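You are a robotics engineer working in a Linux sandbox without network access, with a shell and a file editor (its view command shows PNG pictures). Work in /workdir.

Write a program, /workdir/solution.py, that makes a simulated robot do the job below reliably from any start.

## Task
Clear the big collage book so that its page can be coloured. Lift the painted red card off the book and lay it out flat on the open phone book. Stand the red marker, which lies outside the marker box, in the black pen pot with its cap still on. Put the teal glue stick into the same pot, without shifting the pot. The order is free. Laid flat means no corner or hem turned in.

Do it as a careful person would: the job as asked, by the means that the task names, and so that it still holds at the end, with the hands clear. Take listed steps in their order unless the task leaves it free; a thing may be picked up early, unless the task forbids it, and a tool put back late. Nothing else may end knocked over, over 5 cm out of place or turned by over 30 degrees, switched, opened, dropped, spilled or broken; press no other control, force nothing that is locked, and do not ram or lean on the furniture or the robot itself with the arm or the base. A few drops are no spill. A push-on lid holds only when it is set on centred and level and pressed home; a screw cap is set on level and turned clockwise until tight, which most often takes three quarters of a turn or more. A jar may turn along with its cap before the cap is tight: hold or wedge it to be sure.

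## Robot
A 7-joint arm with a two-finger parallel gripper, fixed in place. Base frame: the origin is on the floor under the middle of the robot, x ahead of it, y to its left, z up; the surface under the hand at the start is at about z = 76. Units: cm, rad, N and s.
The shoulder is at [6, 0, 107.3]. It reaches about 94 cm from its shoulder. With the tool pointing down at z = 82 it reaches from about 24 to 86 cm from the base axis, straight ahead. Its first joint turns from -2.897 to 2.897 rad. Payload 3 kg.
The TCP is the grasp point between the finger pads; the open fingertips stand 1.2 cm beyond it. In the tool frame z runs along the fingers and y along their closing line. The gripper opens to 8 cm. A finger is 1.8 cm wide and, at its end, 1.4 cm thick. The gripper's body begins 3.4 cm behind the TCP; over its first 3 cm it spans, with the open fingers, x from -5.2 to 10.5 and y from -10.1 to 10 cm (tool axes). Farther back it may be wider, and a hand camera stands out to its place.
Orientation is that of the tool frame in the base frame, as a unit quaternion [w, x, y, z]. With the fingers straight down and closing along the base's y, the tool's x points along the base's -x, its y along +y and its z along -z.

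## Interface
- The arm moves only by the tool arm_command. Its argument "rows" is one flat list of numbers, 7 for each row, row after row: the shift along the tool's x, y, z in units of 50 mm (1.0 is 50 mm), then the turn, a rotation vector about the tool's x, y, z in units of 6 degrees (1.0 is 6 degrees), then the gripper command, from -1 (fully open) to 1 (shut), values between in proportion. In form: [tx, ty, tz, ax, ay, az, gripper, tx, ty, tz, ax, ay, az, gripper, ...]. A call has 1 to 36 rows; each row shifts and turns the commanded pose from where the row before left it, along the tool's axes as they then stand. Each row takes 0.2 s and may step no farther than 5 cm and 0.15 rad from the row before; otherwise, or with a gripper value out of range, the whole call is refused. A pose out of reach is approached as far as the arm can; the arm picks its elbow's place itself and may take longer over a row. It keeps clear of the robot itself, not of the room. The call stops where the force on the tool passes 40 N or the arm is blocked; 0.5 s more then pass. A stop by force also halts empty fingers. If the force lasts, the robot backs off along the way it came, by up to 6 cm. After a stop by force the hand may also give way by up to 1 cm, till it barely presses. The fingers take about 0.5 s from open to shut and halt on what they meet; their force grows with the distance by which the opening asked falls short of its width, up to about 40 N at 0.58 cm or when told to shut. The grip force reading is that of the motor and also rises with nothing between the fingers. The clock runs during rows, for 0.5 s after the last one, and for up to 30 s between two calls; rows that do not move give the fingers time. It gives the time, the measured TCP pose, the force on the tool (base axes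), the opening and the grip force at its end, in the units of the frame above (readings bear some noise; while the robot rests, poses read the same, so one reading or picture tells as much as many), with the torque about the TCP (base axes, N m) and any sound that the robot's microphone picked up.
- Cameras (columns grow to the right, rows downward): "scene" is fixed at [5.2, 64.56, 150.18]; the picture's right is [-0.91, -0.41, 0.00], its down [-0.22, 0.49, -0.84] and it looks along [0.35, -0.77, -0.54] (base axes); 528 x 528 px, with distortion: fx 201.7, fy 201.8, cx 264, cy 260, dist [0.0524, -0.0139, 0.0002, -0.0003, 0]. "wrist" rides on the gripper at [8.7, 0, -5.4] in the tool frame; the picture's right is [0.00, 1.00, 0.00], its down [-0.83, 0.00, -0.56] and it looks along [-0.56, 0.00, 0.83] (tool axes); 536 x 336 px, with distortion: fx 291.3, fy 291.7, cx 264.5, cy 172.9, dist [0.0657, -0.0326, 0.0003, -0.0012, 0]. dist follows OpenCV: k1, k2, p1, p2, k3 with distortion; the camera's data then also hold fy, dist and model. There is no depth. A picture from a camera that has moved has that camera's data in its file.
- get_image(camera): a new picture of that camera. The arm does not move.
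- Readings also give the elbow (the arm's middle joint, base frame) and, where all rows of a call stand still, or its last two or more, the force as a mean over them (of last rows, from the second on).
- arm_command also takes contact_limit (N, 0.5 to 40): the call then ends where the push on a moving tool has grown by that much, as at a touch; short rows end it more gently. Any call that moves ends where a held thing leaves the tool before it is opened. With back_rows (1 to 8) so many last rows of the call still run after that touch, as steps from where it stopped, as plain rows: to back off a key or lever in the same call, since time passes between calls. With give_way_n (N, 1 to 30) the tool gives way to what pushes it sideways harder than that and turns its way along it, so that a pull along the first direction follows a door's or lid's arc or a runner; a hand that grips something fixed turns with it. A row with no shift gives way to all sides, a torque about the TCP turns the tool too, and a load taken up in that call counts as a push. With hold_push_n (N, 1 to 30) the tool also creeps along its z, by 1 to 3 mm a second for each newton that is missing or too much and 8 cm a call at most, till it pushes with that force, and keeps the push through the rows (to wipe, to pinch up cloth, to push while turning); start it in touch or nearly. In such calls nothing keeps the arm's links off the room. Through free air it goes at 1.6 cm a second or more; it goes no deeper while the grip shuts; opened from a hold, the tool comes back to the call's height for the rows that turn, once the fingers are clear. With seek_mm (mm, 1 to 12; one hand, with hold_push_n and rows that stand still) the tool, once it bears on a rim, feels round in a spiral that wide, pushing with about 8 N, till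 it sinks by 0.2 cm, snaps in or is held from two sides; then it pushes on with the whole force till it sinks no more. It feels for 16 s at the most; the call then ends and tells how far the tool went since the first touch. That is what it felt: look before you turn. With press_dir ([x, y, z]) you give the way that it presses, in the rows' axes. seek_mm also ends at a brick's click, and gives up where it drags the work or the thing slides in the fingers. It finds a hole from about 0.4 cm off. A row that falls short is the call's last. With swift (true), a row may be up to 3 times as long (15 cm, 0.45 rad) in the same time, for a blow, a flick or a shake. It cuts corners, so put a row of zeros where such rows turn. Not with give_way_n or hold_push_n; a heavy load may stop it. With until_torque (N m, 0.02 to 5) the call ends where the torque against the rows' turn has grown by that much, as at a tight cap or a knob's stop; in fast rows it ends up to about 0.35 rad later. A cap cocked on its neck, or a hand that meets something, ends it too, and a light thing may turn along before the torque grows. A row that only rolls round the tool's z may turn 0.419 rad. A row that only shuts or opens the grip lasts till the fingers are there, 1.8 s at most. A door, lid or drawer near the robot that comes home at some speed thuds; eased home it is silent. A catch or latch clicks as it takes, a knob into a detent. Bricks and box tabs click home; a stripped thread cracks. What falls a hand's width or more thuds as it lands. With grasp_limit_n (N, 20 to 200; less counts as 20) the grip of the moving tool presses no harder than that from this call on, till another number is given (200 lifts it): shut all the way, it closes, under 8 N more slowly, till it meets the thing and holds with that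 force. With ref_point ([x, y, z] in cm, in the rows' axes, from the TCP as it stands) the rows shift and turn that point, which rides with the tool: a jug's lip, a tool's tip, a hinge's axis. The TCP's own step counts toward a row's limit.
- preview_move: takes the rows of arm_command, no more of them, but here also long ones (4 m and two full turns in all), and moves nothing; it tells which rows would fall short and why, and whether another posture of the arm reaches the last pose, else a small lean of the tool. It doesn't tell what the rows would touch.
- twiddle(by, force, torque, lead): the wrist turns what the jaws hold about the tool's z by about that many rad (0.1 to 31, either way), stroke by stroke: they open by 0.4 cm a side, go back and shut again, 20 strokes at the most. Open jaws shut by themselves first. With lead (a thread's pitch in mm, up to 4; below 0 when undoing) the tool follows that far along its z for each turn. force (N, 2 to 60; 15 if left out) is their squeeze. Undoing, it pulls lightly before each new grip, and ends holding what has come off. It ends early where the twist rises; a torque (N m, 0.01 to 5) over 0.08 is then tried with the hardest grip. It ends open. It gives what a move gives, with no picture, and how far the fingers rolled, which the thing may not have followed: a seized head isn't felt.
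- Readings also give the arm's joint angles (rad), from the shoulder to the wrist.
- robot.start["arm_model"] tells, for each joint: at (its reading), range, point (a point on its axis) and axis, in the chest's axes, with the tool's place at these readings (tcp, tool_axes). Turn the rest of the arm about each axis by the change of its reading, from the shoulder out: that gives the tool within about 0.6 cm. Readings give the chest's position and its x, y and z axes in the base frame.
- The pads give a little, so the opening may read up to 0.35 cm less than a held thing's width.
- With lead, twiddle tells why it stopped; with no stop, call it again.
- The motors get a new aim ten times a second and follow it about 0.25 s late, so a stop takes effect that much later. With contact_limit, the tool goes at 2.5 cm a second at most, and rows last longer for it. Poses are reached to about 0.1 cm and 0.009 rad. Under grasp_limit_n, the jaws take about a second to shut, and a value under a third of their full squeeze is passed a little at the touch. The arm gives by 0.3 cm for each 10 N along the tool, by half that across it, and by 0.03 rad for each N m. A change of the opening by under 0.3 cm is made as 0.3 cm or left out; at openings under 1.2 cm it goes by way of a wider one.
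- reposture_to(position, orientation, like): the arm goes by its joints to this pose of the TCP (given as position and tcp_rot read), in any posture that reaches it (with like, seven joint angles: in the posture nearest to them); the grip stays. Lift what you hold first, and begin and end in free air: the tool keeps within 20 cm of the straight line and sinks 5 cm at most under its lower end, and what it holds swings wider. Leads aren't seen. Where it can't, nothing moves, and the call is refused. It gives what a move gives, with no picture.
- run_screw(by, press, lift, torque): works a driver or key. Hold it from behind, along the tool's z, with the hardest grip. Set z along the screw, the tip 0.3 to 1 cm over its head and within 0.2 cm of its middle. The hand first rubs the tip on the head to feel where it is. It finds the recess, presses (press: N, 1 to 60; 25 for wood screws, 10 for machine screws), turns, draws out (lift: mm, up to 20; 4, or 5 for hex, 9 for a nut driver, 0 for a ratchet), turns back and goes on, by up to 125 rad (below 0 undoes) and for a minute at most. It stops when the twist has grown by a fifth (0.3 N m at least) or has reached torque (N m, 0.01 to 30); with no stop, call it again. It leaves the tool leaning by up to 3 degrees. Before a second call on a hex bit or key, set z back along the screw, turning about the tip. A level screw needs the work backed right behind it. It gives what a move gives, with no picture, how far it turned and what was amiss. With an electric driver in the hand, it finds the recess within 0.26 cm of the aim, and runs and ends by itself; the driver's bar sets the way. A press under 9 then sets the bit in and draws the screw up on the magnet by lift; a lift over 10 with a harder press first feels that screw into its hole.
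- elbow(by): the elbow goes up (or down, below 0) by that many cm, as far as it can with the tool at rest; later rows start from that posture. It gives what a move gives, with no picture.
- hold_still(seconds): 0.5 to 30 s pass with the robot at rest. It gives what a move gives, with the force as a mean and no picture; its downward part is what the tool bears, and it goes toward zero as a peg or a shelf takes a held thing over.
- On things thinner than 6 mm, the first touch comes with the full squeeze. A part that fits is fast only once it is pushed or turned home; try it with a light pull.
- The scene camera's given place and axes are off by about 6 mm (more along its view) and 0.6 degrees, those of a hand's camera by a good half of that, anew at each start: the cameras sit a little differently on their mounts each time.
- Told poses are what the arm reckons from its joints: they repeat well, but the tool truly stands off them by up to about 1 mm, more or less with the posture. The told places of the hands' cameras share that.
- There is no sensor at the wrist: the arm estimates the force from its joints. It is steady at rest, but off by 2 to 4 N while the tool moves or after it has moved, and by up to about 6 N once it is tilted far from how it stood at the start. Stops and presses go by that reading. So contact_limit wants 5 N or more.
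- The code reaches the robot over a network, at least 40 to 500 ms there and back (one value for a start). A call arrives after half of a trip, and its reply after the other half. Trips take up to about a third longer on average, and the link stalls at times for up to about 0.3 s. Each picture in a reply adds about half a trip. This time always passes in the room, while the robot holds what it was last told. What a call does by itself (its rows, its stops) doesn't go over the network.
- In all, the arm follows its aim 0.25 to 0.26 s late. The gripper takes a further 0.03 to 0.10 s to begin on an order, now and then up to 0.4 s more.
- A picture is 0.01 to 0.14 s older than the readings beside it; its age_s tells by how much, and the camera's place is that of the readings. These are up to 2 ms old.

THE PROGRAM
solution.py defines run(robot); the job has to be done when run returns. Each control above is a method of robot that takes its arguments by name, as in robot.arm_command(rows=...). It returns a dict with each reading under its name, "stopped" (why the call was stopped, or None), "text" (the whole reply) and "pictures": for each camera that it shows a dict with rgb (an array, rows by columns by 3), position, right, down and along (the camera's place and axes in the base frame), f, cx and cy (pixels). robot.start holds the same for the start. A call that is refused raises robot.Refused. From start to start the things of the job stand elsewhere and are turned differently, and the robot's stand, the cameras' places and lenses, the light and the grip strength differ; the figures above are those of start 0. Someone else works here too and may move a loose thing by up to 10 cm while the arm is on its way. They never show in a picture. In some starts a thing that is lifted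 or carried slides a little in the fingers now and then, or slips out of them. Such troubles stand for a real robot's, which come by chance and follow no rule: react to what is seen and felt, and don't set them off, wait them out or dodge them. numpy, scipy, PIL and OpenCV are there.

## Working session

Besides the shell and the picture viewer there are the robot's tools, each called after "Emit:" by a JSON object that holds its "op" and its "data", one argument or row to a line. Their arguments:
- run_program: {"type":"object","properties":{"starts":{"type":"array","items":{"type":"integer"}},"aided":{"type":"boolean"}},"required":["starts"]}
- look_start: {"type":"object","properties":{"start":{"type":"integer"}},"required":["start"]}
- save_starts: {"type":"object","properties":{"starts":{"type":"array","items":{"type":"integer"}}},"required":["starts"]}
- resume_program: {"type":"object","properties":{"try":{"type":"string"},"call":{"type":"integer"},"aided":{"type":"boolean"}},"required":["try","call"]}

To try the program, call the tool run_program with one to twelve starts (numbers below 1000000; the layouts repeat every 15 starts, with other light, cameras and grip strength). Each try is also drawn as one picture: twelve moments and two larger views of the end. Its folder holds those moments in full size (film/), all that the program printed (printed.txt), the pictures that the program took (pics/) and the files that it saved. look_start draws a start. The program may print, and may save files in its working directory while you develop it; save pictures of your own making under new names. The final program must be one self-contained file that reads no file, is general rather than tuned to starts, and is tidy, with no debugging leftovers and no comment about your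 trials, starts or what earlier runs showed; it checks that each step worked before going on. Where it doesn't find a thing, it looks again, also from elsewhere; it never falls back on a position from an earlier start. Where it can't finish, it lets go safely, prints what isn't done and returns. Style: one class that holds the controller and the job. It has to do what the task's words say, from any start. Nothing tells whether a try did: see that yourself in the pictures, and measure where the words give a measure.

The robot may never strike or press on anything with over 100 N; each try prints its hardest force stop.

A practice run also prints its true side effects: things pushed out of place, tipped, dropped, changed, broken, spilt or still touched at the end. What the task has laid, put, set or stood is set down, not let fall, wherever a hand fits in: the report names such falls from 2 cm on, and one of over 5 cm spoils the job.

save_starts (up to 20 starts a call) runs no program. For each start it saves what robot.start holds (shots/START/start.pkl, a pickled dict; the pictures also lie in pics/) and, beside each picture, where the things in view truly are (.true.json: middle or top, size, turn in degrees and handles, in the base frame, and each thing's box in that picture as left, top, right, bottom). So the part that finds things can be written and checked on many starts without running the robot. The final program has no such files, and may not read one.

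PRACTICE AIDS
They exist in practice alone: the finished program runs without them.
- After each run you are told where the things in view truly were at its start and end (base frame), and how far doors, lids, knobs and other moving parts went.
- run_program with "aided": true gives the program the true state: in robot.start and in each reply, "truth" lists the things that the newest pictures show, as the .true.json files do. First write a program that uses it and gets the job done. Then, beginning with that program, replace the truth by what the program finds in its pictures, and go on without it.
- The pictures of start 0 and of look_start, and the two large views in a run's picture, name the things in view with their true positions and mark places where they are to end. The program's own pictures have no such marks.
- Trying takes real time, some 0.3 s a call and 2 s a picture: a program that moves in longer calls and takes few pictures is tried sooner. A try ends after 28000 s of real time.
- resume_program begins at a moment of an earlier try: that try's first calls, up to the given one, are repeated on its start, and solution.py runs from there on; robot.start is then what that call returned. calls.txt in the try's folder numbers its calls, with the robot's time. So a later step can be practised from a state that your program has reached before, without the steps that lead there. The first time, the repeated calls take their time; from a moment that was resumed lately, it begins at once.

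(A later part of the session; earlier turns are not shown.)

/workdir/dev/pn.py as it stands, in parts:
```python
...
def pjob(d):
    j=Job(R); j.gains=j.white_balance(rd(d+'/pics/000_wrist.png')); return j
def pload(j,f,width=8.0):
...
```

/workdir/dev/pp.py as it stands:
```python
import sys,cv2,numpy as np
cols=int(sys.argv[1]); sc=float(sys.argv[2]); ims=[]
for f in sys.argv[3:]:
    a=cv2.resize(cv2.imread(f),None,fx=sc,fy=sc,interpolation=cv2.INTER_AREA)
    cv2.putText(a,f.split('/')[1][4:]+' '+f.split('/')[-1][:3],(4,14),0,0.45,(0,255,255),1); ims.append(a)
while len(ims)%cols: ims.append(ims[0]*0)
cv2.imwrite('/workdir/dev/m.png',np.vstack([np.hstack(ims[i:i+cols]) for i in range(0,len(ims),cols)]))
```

View /workdir/dev/m.png

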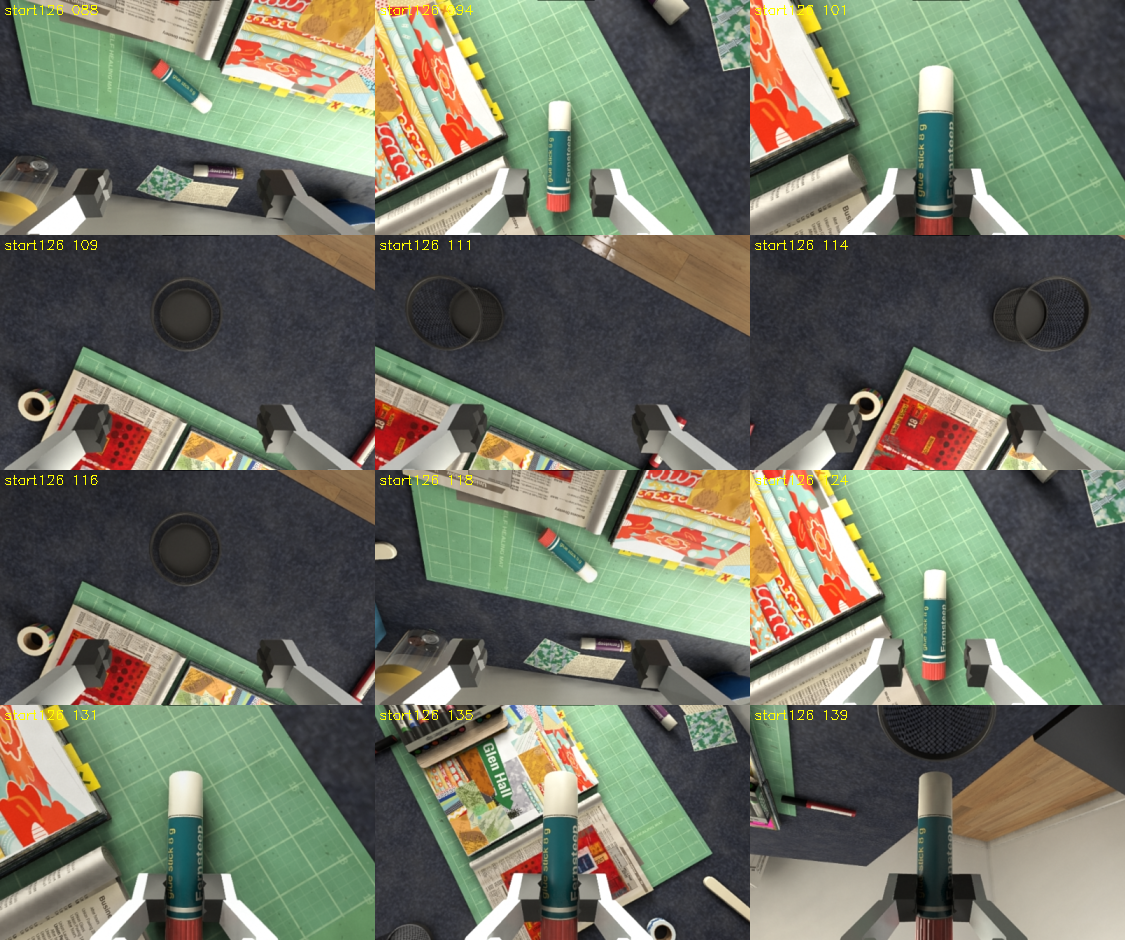

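Emit:
{"op": "run_program", "data": {
  "starts": [130,131,132,133,134,135,136,137]
}}

```text
start 130: the program ran to its end; ended at 311 s after 137 calls; force stops 0; side effects: none; picture: runs/042_start130/film.png
truly, at the start (base frame, cm): painted red card middle [65.0, 38.2, 78.2], its own corners [[57.9, 48.1, 78.1], [58.0, 28.1, 78.1], [72.2, 28.3, 78.1], [72.0, 48.2, 78.1]], 100% lying open; open phone book top [65.1, 14.6, 77.0], turned -90.0 degrees; red marker middle [42.0, 55.0, 76.9], turned -87.0 degrees; pot top [35.3, 18.2, 76.4], turned 5.0 degrees; teal glue stick middle [83.6, 23.8, 77.3], turned 153.0 degrees; pen pot middle [35.3, 18.2, 80.9], turned 5.0 degrees
truly, at the end (base frame, cm): painted red card middle [64.9, 14.1, 77.1], its own corners [[75.0, 21.1, 77.0], [55.0, 21.4, 77.0], [54.8, 7.2, 77.0], [74.8, 6.9, 77.0]], 100% lying open; open phone book top [65.1, 14.6, 77.0], turned -90.0 degrees; red marker middle [36.1, 17.3, 82.4], turned -124.0 degrees; pot top [35.3, 18.2, 76.4], turned 5.0 degrees; pen pot middle [35.3, 18.2, 80.9], turned 5.0 degrees; top page of the phone book middle [65.1, 14.6, 77.0], its own corners [[51.4, 24.0, 77.0], [51.1, 5.4, 77.0], [78.8, 5.1, 77.0], [79.1, 23.7, 77.0]], 100% lying open; old phone book middle [65.5, 15.5, 77.0], turned -90.0 degrees; cap of the red marker middle [35.1, 14.9, 86.8], turned -124.0 degrees; striped paper tape middle [59.5, 2.3, 76.7], turned -90.0 degrees; quilt page of the glue book middle [65.6, 38.6, 78.1], turned to -0.0 degrees (shut 0.0, open 180.0); second page of the glue book middle [65.6, 38.6, 78.0], turned to -0.0 degrees (shut 0.0, open 180.0); third page of the glue book middle [65.6, 38.6, 77.9], turned to -0.0 degrees (shut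 0.0, open 180.0); green cutting mat middle [69.8, 35.0, 76.1], turned -90.0 degrees; big glue book middle [66.3, 38.7, 77.1], turned -90.0 degrees; knob of the teal glue stick middle [33.4, 19.8, 84.3], turned to 179.8 degrees (shut 0.0, open 720.0); tuck flap of the marker box middle [61.0, 46.2, 78.8], turned to 94.0 degrees (shut 0.0, open 90.0)
truly, parts that move: quilt page of the glue book turns from 0 (shut) to 180 (open) degrees: -0 at the start, -0 to -0 on the way, -0 at the end; second page of the glue book turns from 0 (shut) to 180 (open) degrees: -0 at the start, -0 to -0 on the way, -0 at the end; third page of the glue book turns from 0 (shut) to 180 (open) degrees: -0 at the start, -0 to -0 on the way, -0 at the end; tuck flap of the marker box turns from 0 (shut) to 90 (open) degrees: 94 at the start, 94 to 94 on the way, 94 at the end; lid of the marker box turns from 0 (shut) to 180 (open) degrees: 74 at the start, 74 to 74.1 on the way, 74.1 at the end; knob of the teal glue stick turns from 0 (shut) to 720 (open) degrees: 180 at the start, 179.8 to 180 on the way, 179.8 at the end; knob of the plum glue stick turns from 0 (shut) to 720 (open) degrees: 180 at the start, 180 to 180 on the way, 180 at the end

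start 131: the program ran to its end; ended at 256 s after 135 calls; force stops 0; side effects: none; picture: runs/042_start131/film.png
truly, at the start (base frame, cm): painted red card middle [65.0, 38.2, 78.2], its own corners [[57.8, 48.1, 78.1], [58.0, 28.1, 78.1], [72.2, 28.3, 78.1], [72.0, 48.3, 78.1]], 100% lying open; open phone book top [65.1, 14.6, 77.0], turned -90.0 degrees; red marker middle [41.9, 55.0, 76.9], turned -87.0 degrees; pot top [39.7, 47.5, 76.4], turned -80.0 degrees; teal glue stick middle [83.6, 23.8, 77.3], turned 153.0 degrees; pen pot middle [39.7, 47.5, 80.9], turned -80.0 degrees; cap of the green marker middle [52.6, 50.9, 79.0], turned -179.0 degrees; cap of the blue marker middle [54.4, 51.0, 79.0], turned 0.0 degrees; cap of the orange marker middle [56.2, 51.0, 79.0], turned 1.0 degrees; cap of the red marker middle [47.0, 55.0, 77.1], turned -87.0 degrees; cap of the purple marker middle [58.2, 51.0, 79.0], turned -179.0 degrees; tuck flap of the marker box middle [61.0, 46.2, 78.8], turned to 94.0 degrees (shut 0.0, open 90.0)
truly, at the end (base frame, cm): painted red card middle [65.2, 14.3, 77.1], its own corners [[75.2, 21.3, 77.0], [55.2, 21.4, 77.0], [55.1, 7.3, 77.0], [75.1, 7.1, 77.0]], 100% lying open; open phone book top [65.1, 14.6, 77.0], turned -90.0 degrees; red marker middle [37.5, 47.7, 82.8], turned 65.0 degrees; teal glue stick middle [39.0, 48.3, 80.9], turned 106.0 degrees; pen pot middle [39.7, 47.5, 80.9], turned -80.0 degrees; top page of the phone book middle [65.1, 14.6, 77.0], its own corners [[51.4, 24.1, 77.0], [51.1, 5.4, 77.0], [78.8, 5.1, 77.0], [79.1, 23.7, 77.0]], 100% lying open; old phone book middle [65.5, 15.5, 77.0], turned -90.0 degrees; striped paper tape middle [59.5, 2.3, 76.7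], turned -90.0 degrees; quilt page of the glue book middle [65.6, 38.7, 78.1], turned to -0.0 degrees (shut 0.0, open 180.0); second page of the glue book middle [65.6, 38.7, 78.0], turned to -0.0 degrees (shut 0.0, open 180.0); third page of the glue book middle [65.6, 38.7, 77.9], turned to -0.0 degrees (shut 0.0, open 180.0); green cutting mat middle [69.8, 35.0, 76.1], turned -90.0 degrees; big glue book middle [66.2, 38.7, 77.1], turned -90.0 degrees; tuck flap of the marker box middle [61.0, 46.2, 78.8], turned to 94.0 degrees (shut 0.0, open 90.0); blue paper tape middle [76.0, -2.0, 76.7], turned -90.0 degrees; lid of the marker box middle [60.9, 47.9, 78.4], turned to 74.1 degrees (shut 0.0, open 180.0)
truly, parts that move: tuck flap of the marker box turns from 0 (shut) to 90 (open) degrees: 94 at the start, 94 to 94 on the way, 94 at the end; quilt page of the glue book turns from 0 (shut) to 180 (open) degrees: -0 at the start, -0 to -0 on the way, -0 at the end; second page of the glue book turns from 0 (shut) to 180 (open) degrees: -0 at the start, -0 to -0 on the way, -0 at the end; third page of the glue book turns from 0 (shut) to 180 (open) degrees: -0 at the start, -0 to -0 on the way, -0 at the end; lid of the marker box turns from 0 (shut) to 180 (open) degrees: 74 at the start, 74 to 74.1 on the way, 74.1 at the end; knob of the teal glue stick turns from 0 (shut) to 720 (open) degrees: 180 at the start, 180 to 180 on the way, 180 at the end; knob of the plum glue stick turns from 0 (shut) to 720 (open) degrees: 180 at the start, 180 to 180 on the way, 180 at the end

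start 132: the program ran to its end; ended at 249 s after 137 calls; force stops 0; side effects: none; picture: runs/042_start132/film.png
truly, at the start (base frame, cm): painted red card middle [70.0, 33.2, 78.2], its own corners [[62.9, 43.1, 78.1], [63.0, 23.1, 78.1], [77.2, 23.3, 78.1], [77.0, 43.2, 78.1]], 100% lying open; open phone book top [70.1, 9.6, 77.0], turned -90.0 degrees; red marker middle [47.0, 50.0, 76.9], turned -87.0 degrees; pot top [45.8, 15.8, 76.4], turned 27.0 degrees; teal glue stick middle [88.6, 18.8, 77.3], turned 153.0 degrees; pen pot middle [45.8, 15.8, 80.9], turned 27.0 degrees; cap of the red marker middle [52.1, 50.0, 77.1], turned -87.0 degrees; cap of the green marker middle [57.6, 45.9, 79.0], turned -179.0 degrees; cap of the blue marker middle [59.4, 46.0, 79.0], turned 0.0 degrees; green marker middle [57.5, 51.0, 78.9], turned -179.0 degrees; cap of the orange marker middle [61.2, 46.0, 79.0], turned 1.0 degrees; blue marker middle [59.3, 51.1, 79.0], turned 0.0 degrees; orange marker middle [61.1, 51.1, 78.9], turned 1.0 degrees; cap of the purple marker middle [63.2, 46.0, 79.0], turned -179.0 degrees
truly, at the end (base frame, cm): painted red card middle [70.1, 9.3, 77.1], its own corners [[80.2, 16.3, 77.0], [60.2, 16.4, 77.0], [60.1, 2.3, 77.0], [80.1, 2.1, 77.0]], 100% lying open; open phone book top [70.1, 9.6, 77.0], turned -90.0 degrees; red marker middle [46.8, 17.3, 82.9], turned 158.0 degrees; pot top [45.8, 15.8, 76.4], turned 27.0 degrees; teal glue stick middle [45.7, 14.9, 80.9], turned 76.0 degrees; pen pot middle [45.8, 15.8, 80.9], turned 27.0 degrees; cap of the red marker middle [46.8, 17.3, 88.0], turned 158.0 degrees; knob of the teal glue stick middle [45.7, 14.9, 84.6], turned to 180.3 degrees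 (shut 0.0, open 720.0); top page of the phone book middle [70.1, 9.5, 77.0], its own corners [[56.4, 19.0, 77.0], [56.1, 0.4, 77.0], [83.8, 0.0, 77.0], [84.1, 18.7, 77.0]], 100% lying open; old phone book middle [70.5, 10.5, 77.0], turned -90.0 degrees; striped paper tape middle [64.5, -2.7, 76.7], turned -90.0 degrees; quilt page of the glue book middle [70.7, 33.7, 78.1], turned to -0.0 degrees (shut 0.0, open 180.0); cap of the teal glue stick middle [45.7, 14.9, 77.6], turned 76.0 degrees; second page of the glue book middle [70.7, 33.7, 78.0], turned to -0.0 degrees (shut 0.0, open 180.0); third page of the glue book middle [70.7, 33.7, 77.9], turned to -0.0 degrees (shut 0.0, open 180.0); green cutting mat middle [74.8, 30.0, 76.1], turned -90.0 degrees
truly, parts that move: tuck flap of the marker box turns from 0 (shut) to 90 (open) degrees: 94 at the start, 94 to 94 on the way, 94 at the end; quilt page of the glue book turns from 0 (shut) to 180 (open) degrees: -0 at the start, -0 to -0 on the way, -0 at the end; second page of the glue book turns from 0 (shut) to 180 (open) degrees: -0 at the start, -0 to -0 on the way, -0 at the end; third page of the glue book turns from 0 (shut) to 180 (open) degrees: -0 at the start, -0 to -0 on the way, -0 at the end; lid of the marker box turns from 0 (shut) to 180 (open) degrees: 74 at the start, 74 to 74.1 on the way, 74.1 at the end; knob of the teal glue stick turns from 0 (shut) to 720 (open) degrees: 180 at the start, 180 to 180.3 on the way, 180.3 at the end; knob of the plum glue stick turns from 0 (shut) to 720 (open) degrees: 180 at the start, 180 to 180 on the way, 180 at the end

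start 133: the program ran to its end; ended at 261 s after 143 calls; force stops 0; side effects: none; picture: runs/042_start133/film.png
truly, at the start (base frame, cm): painted red card middle [65.0, 38.2, 78.2], its own corners [[57.8, 48.1, 78.1], [58.0, 28.1, 78.1], [72.2, 28.3, 78.1], [72.0, 48.3, 78.1]], 100% lying open; open phone book top [65.1, 14.6, 77.0], turned -90.0 degrees; red marker middle [41.9, 55.0, 76.9], turned -87.0 degrees; teal glue stick middle [83.6, 23.8, 77.3], turned 153.0 degrees; pen pot middle [30.3, 19.2, 80.9], turned 54.0 degrees; cap of the green marker middle [52.6, 50.9, 79.0], turned -179.0 degrees
truly, at the end (base frame, cm): painted red card middle [64.7, 14.3, 77.1], its own corners [[74.7, 21.3, 77.0], [54.8, 21.5, 77.0], [54.6, 7.4, 77.0], [74.6, 7.1, 77.0]], 100% lying open; open phone book top [65.1, 14.6, 77.0], turned -90.0 degrees; red marker middle [31.0, 17.9, 82.4], turned -136.0 degrees; pot top [30.3, 19.2, 76.4], turned 54.0 degrees; teal glue stick middle [29.9, 19.3, 80.9], turned 139.0 degrees; pen pot middle [30.3, 19.2, 80.9], turned 54.0 degrees; top page of the phone book middle [65.1, 14.6, 77.0], its own corners [[51.4, 24.1, 77.0], [51.1, 5.4, 77.0], [78.8, 5.1, 77.0], [79.1, 23.7, 77.0]], 100% lying open; old phone book middle [65.5, 15.5, 77.0], turned -90.0 degrees; quilt page of the glue book middle [65.6, 38.7, 78.1], turned to -0.0 degrees (shut 0.0, open 180.0); second page of the glue book middle [65.6, 38.7, 78.0], turned to -0.0 degrees (shut 0.0, open 180.0); striped paper tape middle [59.5, 2.3, 76.7], turned -90.0 degrees; third page of the glue book middle [65.6, 38.7, 77.9], turned to -0.0 degrees (shut 0.0, open 180.0); green cutting mat middle [69.8, 35.0, 76.1], turned -90.0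 degrees; big glue book middle [66.2, 38.7, 77.1], turned -90.0 degrees; tuck flap of the marker box middle [61.0, 46.2, 78.8], turned to 94.0 degrees (shut 0.0, open 90.0); cap of the red marker middle [29.3, 16.1, 86.9], turned -136.0 degrees
truly, parts that move: quilt page of the glue book turns from 0 (shut) to 180 (open) degrees: -0 at the start, -0 to -0 on the way, -0 at the end; second page of the glue book turns from 0 (shut) to 180 (open) degrees: -0 at the start, -0 to -0 on the way, -0 at the end; third page of the glue book turns from 0 (shut) to 180 (open) degrees: -0 at the start, -0 to -0 on the way, -0 at the end; tuck flap of the marker box turns from 0 (shut) to 90 (open) degrees: 94 at the start, 94 to 94 on the way, 94 at the end; lid of the marker box turns from 0 (shut) to 180 (open) degrees: 74 at the start, 74 to 74.1 on the way, 74.1 at the end; knob of the teal glue stick turns from 0 (shut) to 720 (open) degrees: 180 at the start, 180 to 180 on the way, 180 at the end; knob of the plum glue stick turns from 0 (shut) to 720 (open) degrees: 180 at the start, 180 to 180 on the way, 180 at the end

start 134: the program ran to its end; ended at 266 s after 135 calls; force stops 0; side effects: none; picture: runs/042_start134/film.png
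truly, at the start (base frame, cm): painted red card middle [65.0, 43.2, 78.2], its own corners [[57.9, 53.1, 78.1], [58.0, 33.1, 78.1], [72.2, 33.3, 78.1], [72.0, 53.2, 78.1]], 100% lying open; open phone book top [65.1, 19.6, 77.0], turned -90.0 degrees; red marker middle [42.0, 60.0, 76.9], turned -87.0 degrees; pot top [39.7, 27.4, 76.4], turned -144.0 degrees; teal glue stick middle [83.6, 28.8, 77.3], turned 153.0 degrees; pen pot middle [39.7, 27.4, 80.9], turned -144.0 degrees; top page of the phone book middle [65.1, 19.6, 77.0], its own corners [[51.4, 29.0, 77.0], [51.1, 10.4, 77.0], [78.8, 10.1, 77.0], [79.1, 28.7, 77.0]], 100% lying open; striped paper tape middle [59.5, 7.3, 76.7], turned -90.0 degrees; old phone book middle [65.5, 20.5, 77.0], turned -90.0 degrees; torn snippet of cream paper middle [66.9, 12.6, 77.0], its own corners [[66.2, 13.4, 77.0], [66.0, 12.3, 77.0], [67.6, 11.9, 77.0], [67.9, 13.0, 77.0]], 100% lying open; cap of the green marker middle [52.6, 55.9, 79.0], turned -179.0 degrees
truly, at the end (base frame, cm): painted red card middle [65.1, 19.1, 77.1], its own corners [[75.2, 26.0, 77.0], [55.2, 26.3, 77.0], [55.0, 12.1, 77.0], [75.0, 11.9, 77.0]], 100% lying open; open phone book top [65.1, 19.6, 77.0], turned -90.0 degrees; red marker middle [40.9, 26.9, 82.4], turned -146.0 degrees; teal glue stick middle [39.5, 26.7, 80.5], turned 80.0 degrees; pen pot middle [39.7, 27.4, 80.9], turned -144.0 degrees; cap of the red marker middle [40.8, 24.4, 86.8], turned -146.0 degrees; top page of the phone book middle [65.1, 19.6, 77.0], its own corners [[51.4, 29.0, 77.0], [51.1, 10.4, 77.0], [78.8, 10.1, 77.0], [79.1, 28.7, 77.0]], 100% lying open; old phone book middle [65.5, 20.5, 77.0], turned -90.0 degrees; knob of the teal glue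 stick middle [37.2, 27.1, 83.4], turned to 177.3 degrees (shut 0.0, open 720.0); striped paper tape middle [59.5, 7.3, 76.7], turned -90.0 degrees; quilt page of the glue book middle [65.7, 43.7, 78.1], turned to -0.0 degrees (shut 0.0, open 180.0); second page of the glue book middle [65.7, 43.7, 78.0], turned to -0.0 degrees (shut 0.0, open 180.0); third page of the glue book middle [65.7, 43.7, 77.9], turned to -0.0 degrees (shut 0.0, open 180.0); cap of the teal glue stick middle [41.6, 26.4, 77.9], turned 80.0 degrees; green cutting mat middle [69.8, 40.0, 76.1], turned -90.0 degrees; big glue book middle [66.3, 43.7, 77.1], turned -90.0 degrees
truly, parts that move: quilt page of the glue book turns from 0 (shut) to 180 (open) degrees: -0 at the start, -0 to -0 on the way, -0 at the end; second page of the glue book turns from 0 (shut) to 180 (open) degrees: -0 at the start, -0 to -0 on the way, -0 at the end; third page of the glue book turns from 0 (shut) to 180 (open) degrees: -0 at the start, -0 to -0 on the way, -0 at the end; knob of the teal glue stick turns from 0 (shut) to 720 (open) degrees: 180 at the start, 177.3 to 180.1 on the way, 177.3 at the end; tuck flap of the marker box turns from 0 (shut) to 90 (open) degrees: 94 at the start, 94 to 94 on the way, 94 at the end; lid of the marker box turns from 0 (shut) to 180 (open) degrees: 74 at the start, 74 to 74.1 on the way, 74.1 at the end; knob of the plum glue stick turns from 0 (shut) to 720 (open) degrees: 180 at the start, 180 to 180 on the way, 180 at the end

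start 135: the program ran to its end; ended at 295 s after 139 calls; force stops 0; side effects: none; picture: runs/042_start135/film.png
truly, at the start (base frame, cm): painted red card middle [70.0, 23.2, 78.2], its own corners [[62.8, 33.1, 78.1], [63.0, 13.1, 78.1], [77.2, 13.3, 78.1], [77.0, 33.3, 78.1]], 100% lying open; open phone book top [70.1, -0.4, 77.0], turned -90.0 degrees; red marker middle [46.9, 40.0, 76.9], turned -87.0 degrees; teal glue stick middle [88.6, 8.8, 77.3], turned 153.0 degrees; pen pot middle [32.3, 12.5, 80.9], turned -88.0 degrees; striped paper tape middle [64.5, -12.7, 76.7], turned -90.0 degrees
truly, at the end (base frame, cm): painted red card middle [70.2, -0.8, 77.1], its own corners [[80.2, 6.3, 77.0], [60.2, 6.3, 77.0], [60.2, -7.9, 77.0], [80.2, -7.9, 77.0]], 100% lying open; open phone book top [70.1, -0.4, 77.0], turned -90.0 degrees; red marker middle [30.9, 11.9, 82.4], turned -113.0 degrees; teal glue stick middle [32.6, 12.2, 80.9], turned 139.0 degrees; pen pot middle [32.3, 12.5, 80.9], turned -88.0 degrees; striped paper tape middle [64.5, -12.7, 76.7], turned -90.0 degrees; top page of the phone book middle [70.1, -0.4, 77.0], its own corners [[56.4, 9.1, 77.0], [56.1, -9.6, 77.0], [83.8, -9.9, 77.0], [84.1, 8.7, 77.0]], 100% lying open; old phone book middle [70.5, 0.5, 77.0], turned -90.0 degrees; blue paper tape middle [81.0, -17.0, 76.7], turned -90.0 degrees; stapler arm middle [83.9, -30.0, 79.7], turned to -0.0 degrees (shut 0.0, open 7.0); green cutting mat middle [74.8, 20.0, 76.1], turned -90.0 degrees; quilt page of the glue book middle [70.6, 23.6, 78.1], turned to -0.0 degrees (shut 0.0, open 180.0); second page of the glue book middle [70.6, 23.6, 78.0], turned to -0.0 degrees (shut 0.0, open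 180.0); third page of the glue book middle [70.6, 23.6, 77.9], turned to -0.0 degrees (shut 0.0, open 180.0); cap of the red marker middle [30.9, 9.5, 86.9], turned -113.0 degrees; big glue book middle [71.2, 23.7, 77.1], turned -90.0 degrees
truly, parts that move: tuck flap of the marker box turns from 0 (shut) to 90 (open) degrees: 94 at the start, 94 to 94 on the way, 94 at the end; lid of the marker box turns from 0 (shut) to 180 (open) degrees: 74 at the start, 74 to 74.1 on the way, 74.1 at the end; quilt page of the glue book turns from 0 (shut) to 180 (open) degrees: -0 at the start, -0 to -0 on the way, -0 at the end; second page of the glue book turns from 0 (shut) to 180 (open) degrees: -0 at the start, -0 to -0 on the way, -0 at the end; third page of the glue book turns from 0 (shut) to 180 (open) degrees: -0 at the start, -0 to -0 on the way, -0 at the end; knob of the teal glue stick turns from 0 (shut) to 720 (open) degrees: 180 at the start, 180 to 180 on the way, 180 at the end; stapler arm turns from 0 (shut) to 7 (open) degrees: -0 at the start, -0 to -0 on the way, -0 at the end; knob of the plum glue stick turns from 0 (shut) to 720 (open) degrees: 180 at the start, 180 to 180 on the way, 180 at the end

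start 136: the program ran to its end; ended at 259 s after 139 calls; force stops 0; side effects: none; picture: runs/042_start136/film.png
truly, at the start (base frame, cm): painted red card middle [65.0, 38.2, 78.2], its own corners [[57.9, 48.1, 78.1], [58.0, 28.1, 78.1], [72.2, 28.3, 78.1], [72.0, 48.2, 78.1]], 100% lying open; open phone book top [65.1, 14.6, 77.0], turned -90.0 degrees; red marker middle [42.0, 55.0, 76.9], turned -87.0 degrees; pot top [36.4, 29.1, 76.4], turned -146.0 degrees; teal glue stick middle [83.6, 23.8, 77.3], turned 153.0 degrees; pen pot middle [36.4, 29.1, 80.9], turned -146.0 degrees; cap of the green marker middle [52.6, 50.9, 79.0], turned -179.0 degrees; cap of the blue marker middle [54.4, 51.0, 79.0], turned 0.0 degrees; cap of the red marker middle [47.1, 55.0, 77.1], turned -87.0 degrees; cap of the orange marker middle [56.2, 51.0, 79.0], turned 1.0 degrees; green marker middle [52.5, 56.0, 78.9], turned -179.0 degrees; cap of the purple marker middle [58.2, 51.0, 79.0], turned -179.0 degrees; blue marker middle [54.3, 56.1, 79.0], turned 0.0 degrees; tuck flap of the marker box middle [61.0, 46.2, 78.8], turned to 94.0 degrees (shut 0.0, open 90.0); cap of the brown marker middle [60.0, 51.1, 79.0], turned 0.0 degrees; lid of the marker box middle [61.0, 47.9, 78.4], turned to 74.0 degrees (shut 0.0, open 180.0)
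truly, at the end (base frame, cm): painted red card middle [64.8, 14.5, 77.1], its own corners [[75.4, 20.6, 77.0], [55.5, 22.5, 77.0], [54.2, 8.3, 77.0], [74.1, 6.5, 77.0]], 100% lying open; open phone book top [65.1, 14.6, 77.0], turned -90.0 degrees; red marker middle [35.2, 29.9, 82.4], turned 174.0 degrees; pot top [36.4, 29.1, 76.4], turned -146.0 degrees; teal glue stick middle [36.5, 28.7, 80.9], turned 94.0 degrees; pen pot middle [36.4, 29.1, 80.9], turned -146.0 degrees; top page of the phone book middle [65.1, 14.6, 77.0], its own corners [[51.4, 24.0, 77.0], [51.1, 5.4, 77.0], [78.8, 5.1, 77.0], [79.1, 23.7, 77.0]], 100% lying open; old phone book middle [65.5, 15.5, 77.0], turned -90.0 degrees; quilt page of the glue book middle [65.6, 38.6, 78.1], turned to -0.0 degrees (shut 0.0, open 180.0); second page of the glue book middle [65.6, 38.6, 78.0], turned to -0.0 degrees (shut 0.0, open 180.0); striped paper tape middle [59.5, 2.3, 76.7], turned -90.0 degrees; third page of the glue book middle [65.6, 38.6, 77.9], turned to -0.0 degrees (shut 0.0, open 180.0); green cutting mat middle [69.8, 35.0, 76.1], turned -90.0 degrees; big glue book middle [66.2, 38.7, 77.1], turned -90.0 degrees; cap of the red marker middle [33.1, 28.5, 86.8], turned 174.0 degrees; tuck flap of the marker box middle [61.0, 46.2, 78.8], turned to 94.0 degrees (shut 0.0, open 90.0)
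truly, parts that move: tuck flap of the marker box turns from 0 (shut) to 90 (open) degrees: 94 at the start, 94 to 94 on the way, 94 at the end; lid of the marker box turns from 0 (shut) to 180 (open) degrees: 74 at the start, 74 to 74.1 on the way, 74.1 at the end; quilt page of the glue book turns from 0 (shut) to 180 (open) degrees: -0 at the start, -0 to -0 on the way, -0 at the end; second page of the glue book turns from 0 (shut) to 180 (open) degrees: -0 at the start, -0 to -0 on the way, -0 at the end; third page of the glue book turns from 0 (shut) to 180 (open) degrees: -0 at the start, -0 to -0 on the way, -0 at the end; knob of the teal glue stick turns from 0 (shut) to 720 (open) degrees: 180 at the start, 180 to 180.1 on the way, 180 at the end; front half of the glue book turns from 180 (shut) to 0 (open) degrees: -0 at the start, -0 to -0 on the way, -0 at the end; knob of the plum glue stick turns from 0 (shut) to 720 (open) degrees: 180 at the start, 180 to 180 on the way, 180 at the end

start 137: the program ran to its end; ended at 335 s after 191 calls; force stops 0; side effects: none; picture: runs/042_start137/film.png
truly, at the start (base frame, cm): painted red card middle [65.0, 33.2, 78.2], its own corners [[57.8, 43.1, 78.1], [58.0, 23.1, 78.1], [72.2, 23.3, 78.1], [72.0, 43.3, 78.1]], 100% lying open; open phone book top [65.1, 9.6, 77.0], turned -90.0 degrees; red marker middle [41.9, 50.0, 76.9], turned -87.0 degrees; teal glue stick middle [83.6, 18.8, 77.3], turned 153.0 degrees; pen pot middle [27.3, 40.0, 80.9], turned -16.0 degrees; striped paper tape middle [59.5, -2.7, 76.7], turned -90.0 degrees; top page of the phone book middle [65.1, 9.6, 77.0], its own corners [[51.4, 19.1, 77.0], [51.1, 0.4, 77.0], [78.8, 0.1, 77.0],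 [79.1, 18.7, 77.0]], 100% lying open
truly, at the end (base frame, cm): painted red card middle [64.7, 9.3, 77.1], its own corners [[74.7, 16.3, 77.0], [54.7, 16.3, 77.0], [54.7, 2.2, 77.0], [74.7, 2.2, 77.0]], 100% lying open; open phone book top [65.0, 9.6, 77.0], turned -90.0 degrees; pen pot middle [27.3, 40.0, 80.9], turned -16.0 degrees; top page of the phone book middle [65.0, 9.6, 77.0], its own corners [[51.3, 19.0, 77.0], [51.1, 0.4, 77.0], [78.8, 0.1, 77.0], [79.0, 18.8, 77.0]], 100% lying open; old phone book middle [65.4, 10.5, 77.0], turned -90.0 degrees; quilt page of the glue book middle [65.7, 33.7, 78.1], turned to -0.0 degrees (shut 0.0, open 180.0); second page of the glue book middle [65.7, 33.7, 78.0], turned to -0.0 degrees (shut 0.0, open 180.0); third page of the glue book middle [65.7, 33.7, 77.9], turned to -0.0 degrees (shut 0.0, open 180.0); striped paper tape middle [59.5, -2.7, 76.7], turned -90.0 degrees; green cutting mat middle [69.8, 30.0, 76.1], turned -90.0 degrees; big glue book middle [66.3, 33.7, 77.1], turned -90.0 degrees; tuck flap of the marker box middle [61.0, 41.2, 78.8], turned to 94.0 degrees (shut 0.0, open 90.0); blue paper tape middle [76.0, -7.0, 76.7], turned -90.0 degrees; lid of the marker box middle [61.0, 42.9, 78.4], turned to 74.1 degrees (shut 0.0, open 180.0); cap of the pink marker middle [61.8, 46.1, 79.0], turned 1.0 degrees; cap of the brown marker middle [60.0, 46.1, 79.0], turned 0.0 degrees
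truly, parts that move: quilt page of the glue book turns from 0 (shut) to 180 (open) degrees: -0 at the start, -0 to -0 on the way, -0 at the end; second page of the glue book turns from 0 (shut) to 180 (open) degrees: -0 at the start, -0 to -0 on the way, -0 at the end; third page of the glue book turns from 0 (shut) to 180 (open) degrees: -0 at the start, -0 to -0 on the way, -0 at the end; tuck flap of the marker box turns from 0 (shut) to 90 (open) degrees: 94 at the start, 94 to 94 on the way, 94 at the end; lid of the marker box turns from 0 (shut) to 180 (open) degrees: 74 at the start, 74 to 74.1 on the way, 74.1 at the end; knob of the teal glue stick turns from 0 (shut) to 720 (open) degrees: 180 at the start, 179.7 to 180 on the way, 179.7 at the end; knob of the plum glue stick turns from 0 (shut) to 720 (open) degrees: 180 at the start, 180 to 180 on the way, 180 at the end
```

```bash
cd /workdir && for s in 130 131 132 133 134 135 136 137; do echo "$s: $(cat runs/042_start$s/printed.txt | head -3) $(ls runs/042_start$s/pics | grep -c wrist.png)"; done; ls runs/042_start137/pics | grep wrist.png | sed 's/_wrist.png//' | tr '\n' ' '; echo; python dev/pp.py 2 1 $(for s in 130 134 137; do ls runs/042_start$s/pics/*wrist.png | tail -3 | head -2; done)
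```

```text
130:  34
131:  34
132:  35
133:  35
134:  34
135:  35
136:  35
137:  48
000 003 006 009 012 015 017 022 024 027 033 047 052 055 061 082 084 087 093 100 108 110 113 115 117 123 130 138 140 142 145 147 153 159 164 167 171 181 183 185 191 197 201 205 208 218 220 224 
```

View /workdir/dev/m.png

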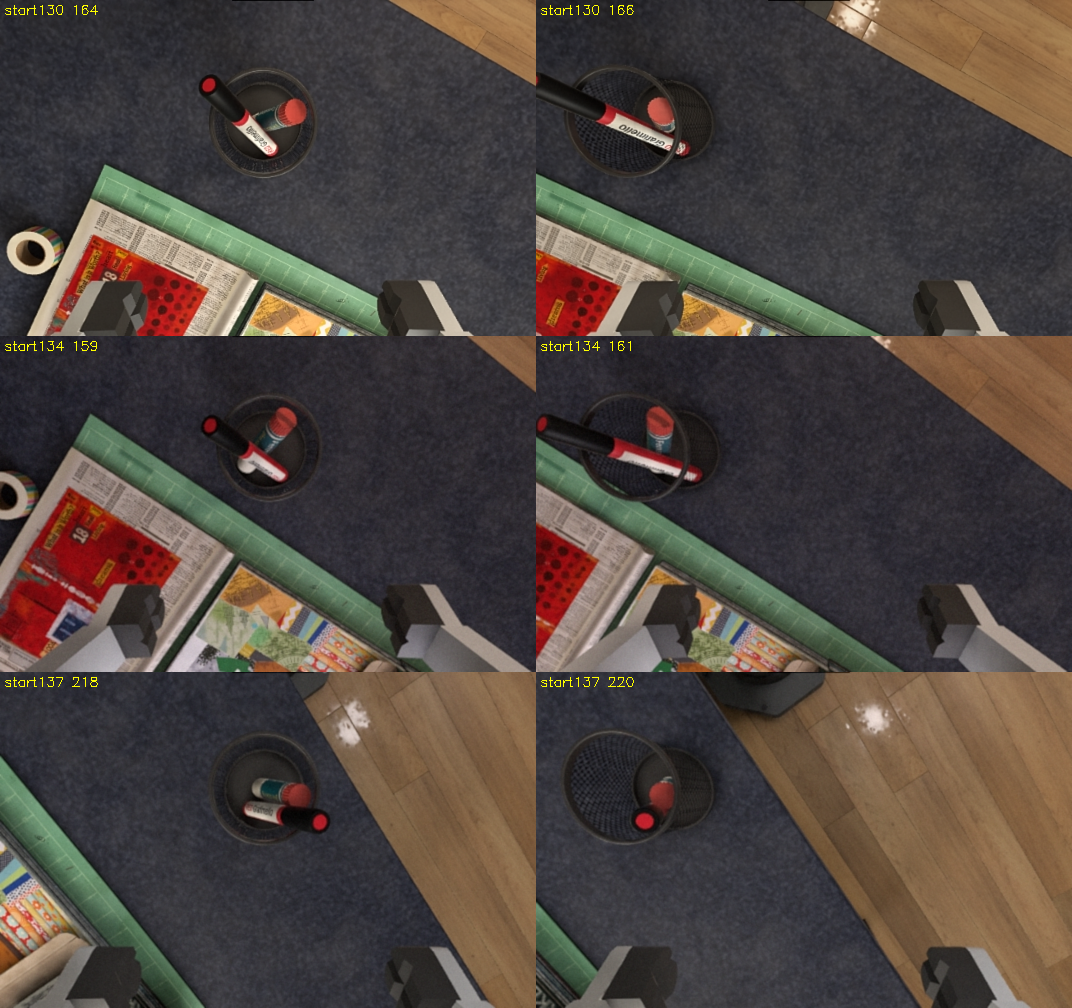

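```bash
cd /workdir && python dev/pp.py 3 0.7 $(for n in 087 093 100 117 123 130 147 153 159 164 167 171; do ls runs/042_start137/pics/${n}_wrist.png; done); sed -n 78,142p runs/042_start137/calls.txt | cut -c1-200 | tr '\n' ';'
```

```text
78 156.6 s arm_command;79 156.7 s get_image;80 158.5 s arm_command;81 160.3 s arm_command;82 162.3 s arm_command;83 164.1 s arm_command;84 167.1 s reposture_to;85 168.1 s arm_command;86 168.2 s get_image;87 170.4 s arm_command;88 170.6 s get_image;89 173.4 s arm_command;90 173.5 s get_image;91 175.8 s arm_command;92 175.9 s get_image;93 180.4 s arm_command;94 180.5 s get_image;95 183.2 s arm_command;96 184.4 s arm_command;97 187.5 s reposture_to;98 189.4 s arm_command;99 189.6 s get_image;100 190.4 s arm_command;101 193.0 s arm_command;102 195.8 s arm_command;103 196.6 s arm_command;104 198.0 s arm_command;105 198.1 s get_image;106 199.4 s arm_command;107 201.2 s arm_command;108 203.3 s arm_command;109 205.1 s arm_command;110 208.0 s reposture_to;111 209.0 s arm_command;112 209.1 s get_image;113 210.7 s arm_command;114 210.8 s get_image;115 212.9 s arm_command;116 213.2 s get_image;117 214.7 s arm_command;118 214.8 s get_image;119 218.6 s arm_command;120 218.7 s get_image;121 220.5 s arm_command;122 221.7 s arm_command;123 224.8 s reposture_to;124 226.6 s arm_command;125 226.7 s get_image;126 227.6 s arm_command;127 230.1 s arm_command;128 232.0 s arm_command;129 232.8 s arm_command;130 234.2 s arm_command;131 234.3 s get_image;132 236.0 s arm_command;133 237.6 s arm_command;134 239.1 s arm_command;135 239.2 s get_image;136 246.3 s reposture_to;137 247.5 s arm_command;138 247.7 s get_image;139 252.0 s arm_command;140 256.0 s arm_command;141 256.1 s get_image;142 258.8 s arm_command;
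```

View /workdir/dev/m.png

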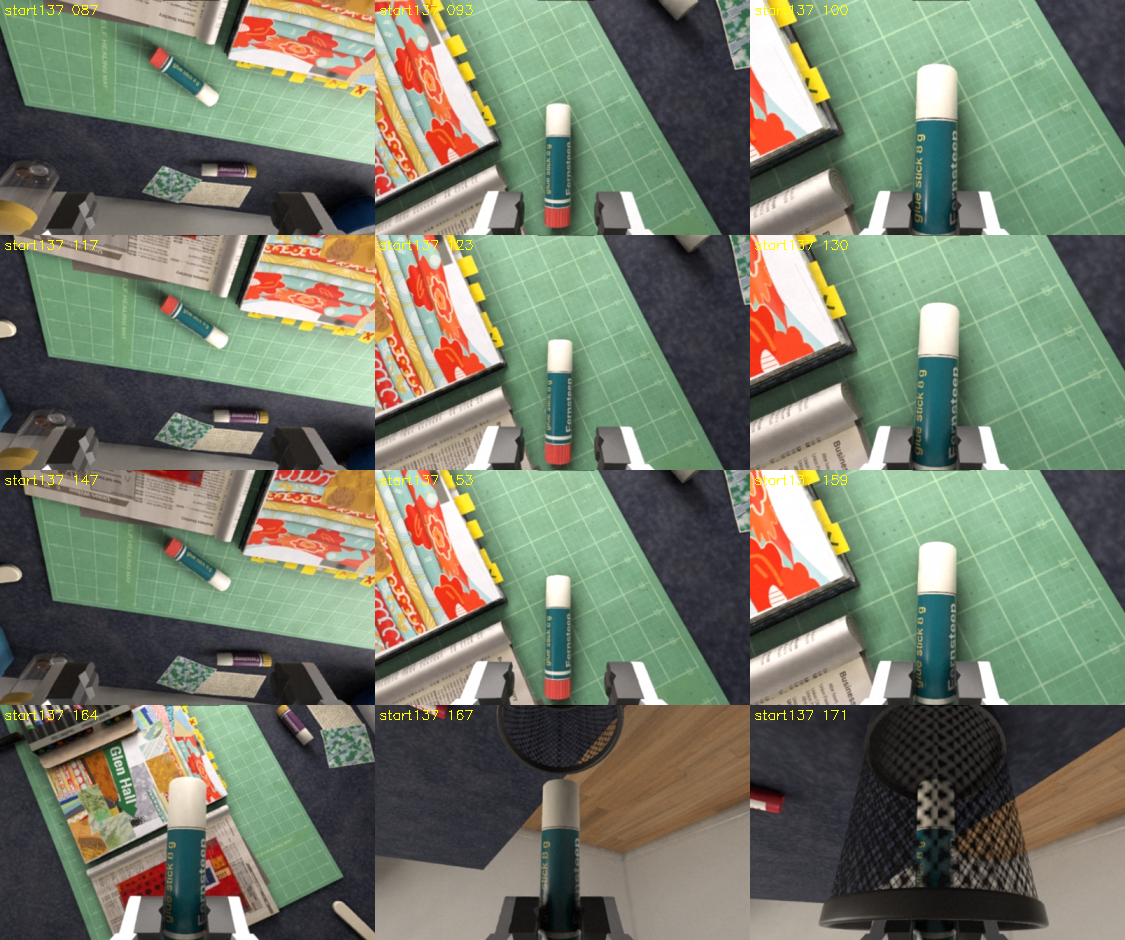

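View /workdir/runs/042_start137/film.png

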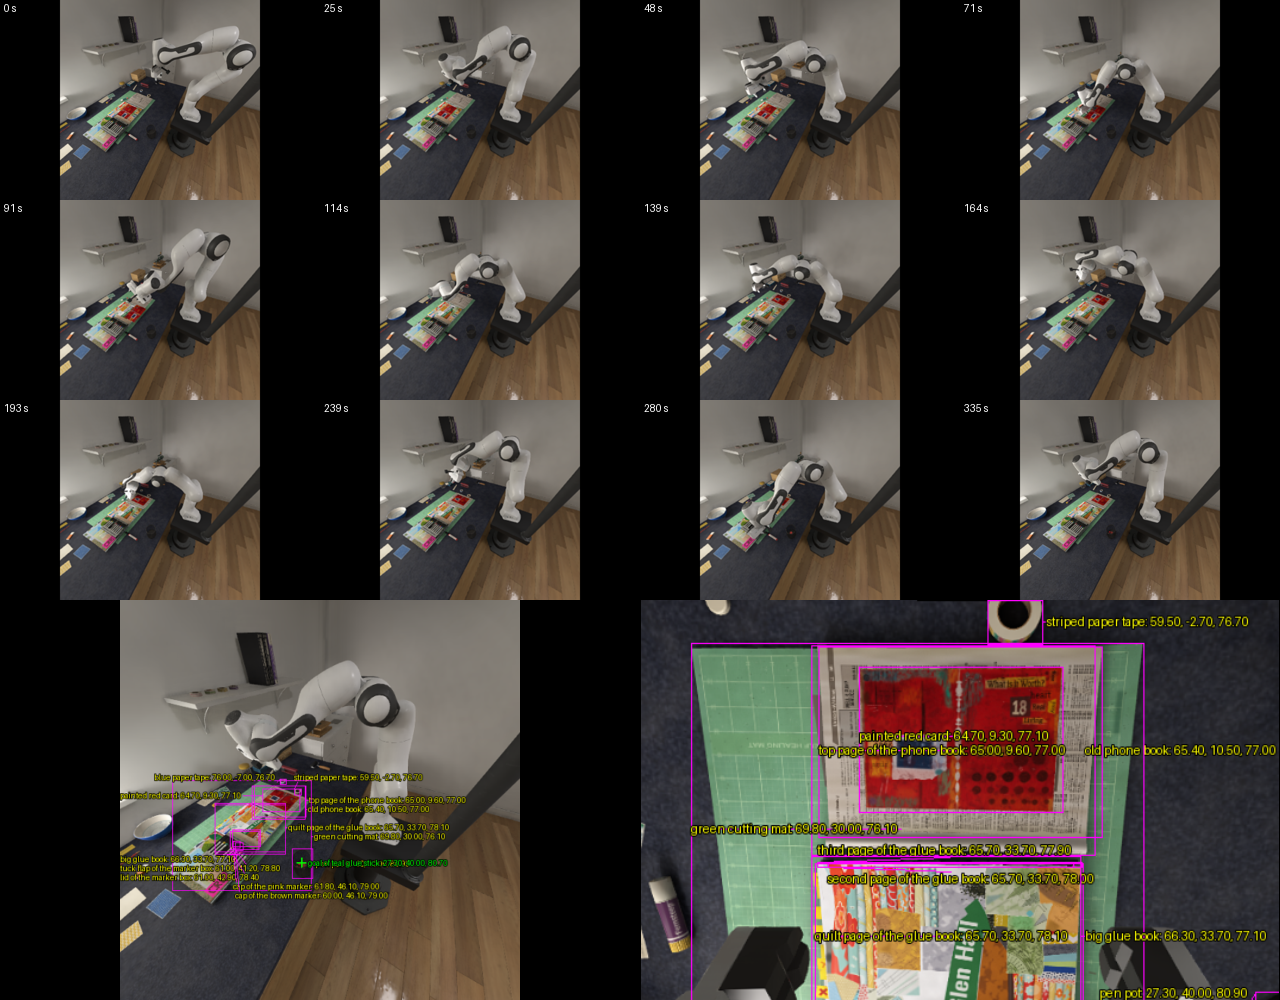

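```bash
cd /workdir && cmp solution.py dev/final_041.py && python dev/pp.py 3 0.7 $(for n in 098 102 106 107 111 115; do ls runs/041_start127/pics/${n}_wrist.png; done); for r in 041_start123 042_start133 041_start124; do echo $r; ls runs/$r/pics | grep wrist.png | sed 's/_wrist.png//' | tr '\n' ' '; echo; done
```

```text
041_start123
000 003 006 009 012 015 017 023 025 028 034 049 054 057 063 084 086 091 097 104 108 112 116 127 129 133 139 146 150 154 157 168 170 174 
042_start133
000 003 006 009 012 015 017 022 024 027 033 047 052 055 061 082 085 089 095 102 107 111 115 125 127 129 134 139 146 150 154 157 167 170 172 
041_start124
000 003 006 009 012 015 017 022 024 027 033 048 050 053 059 080 082 085 091 098 102 106 110 120 122 124 130 137 141 145 148 159 161 163 
```

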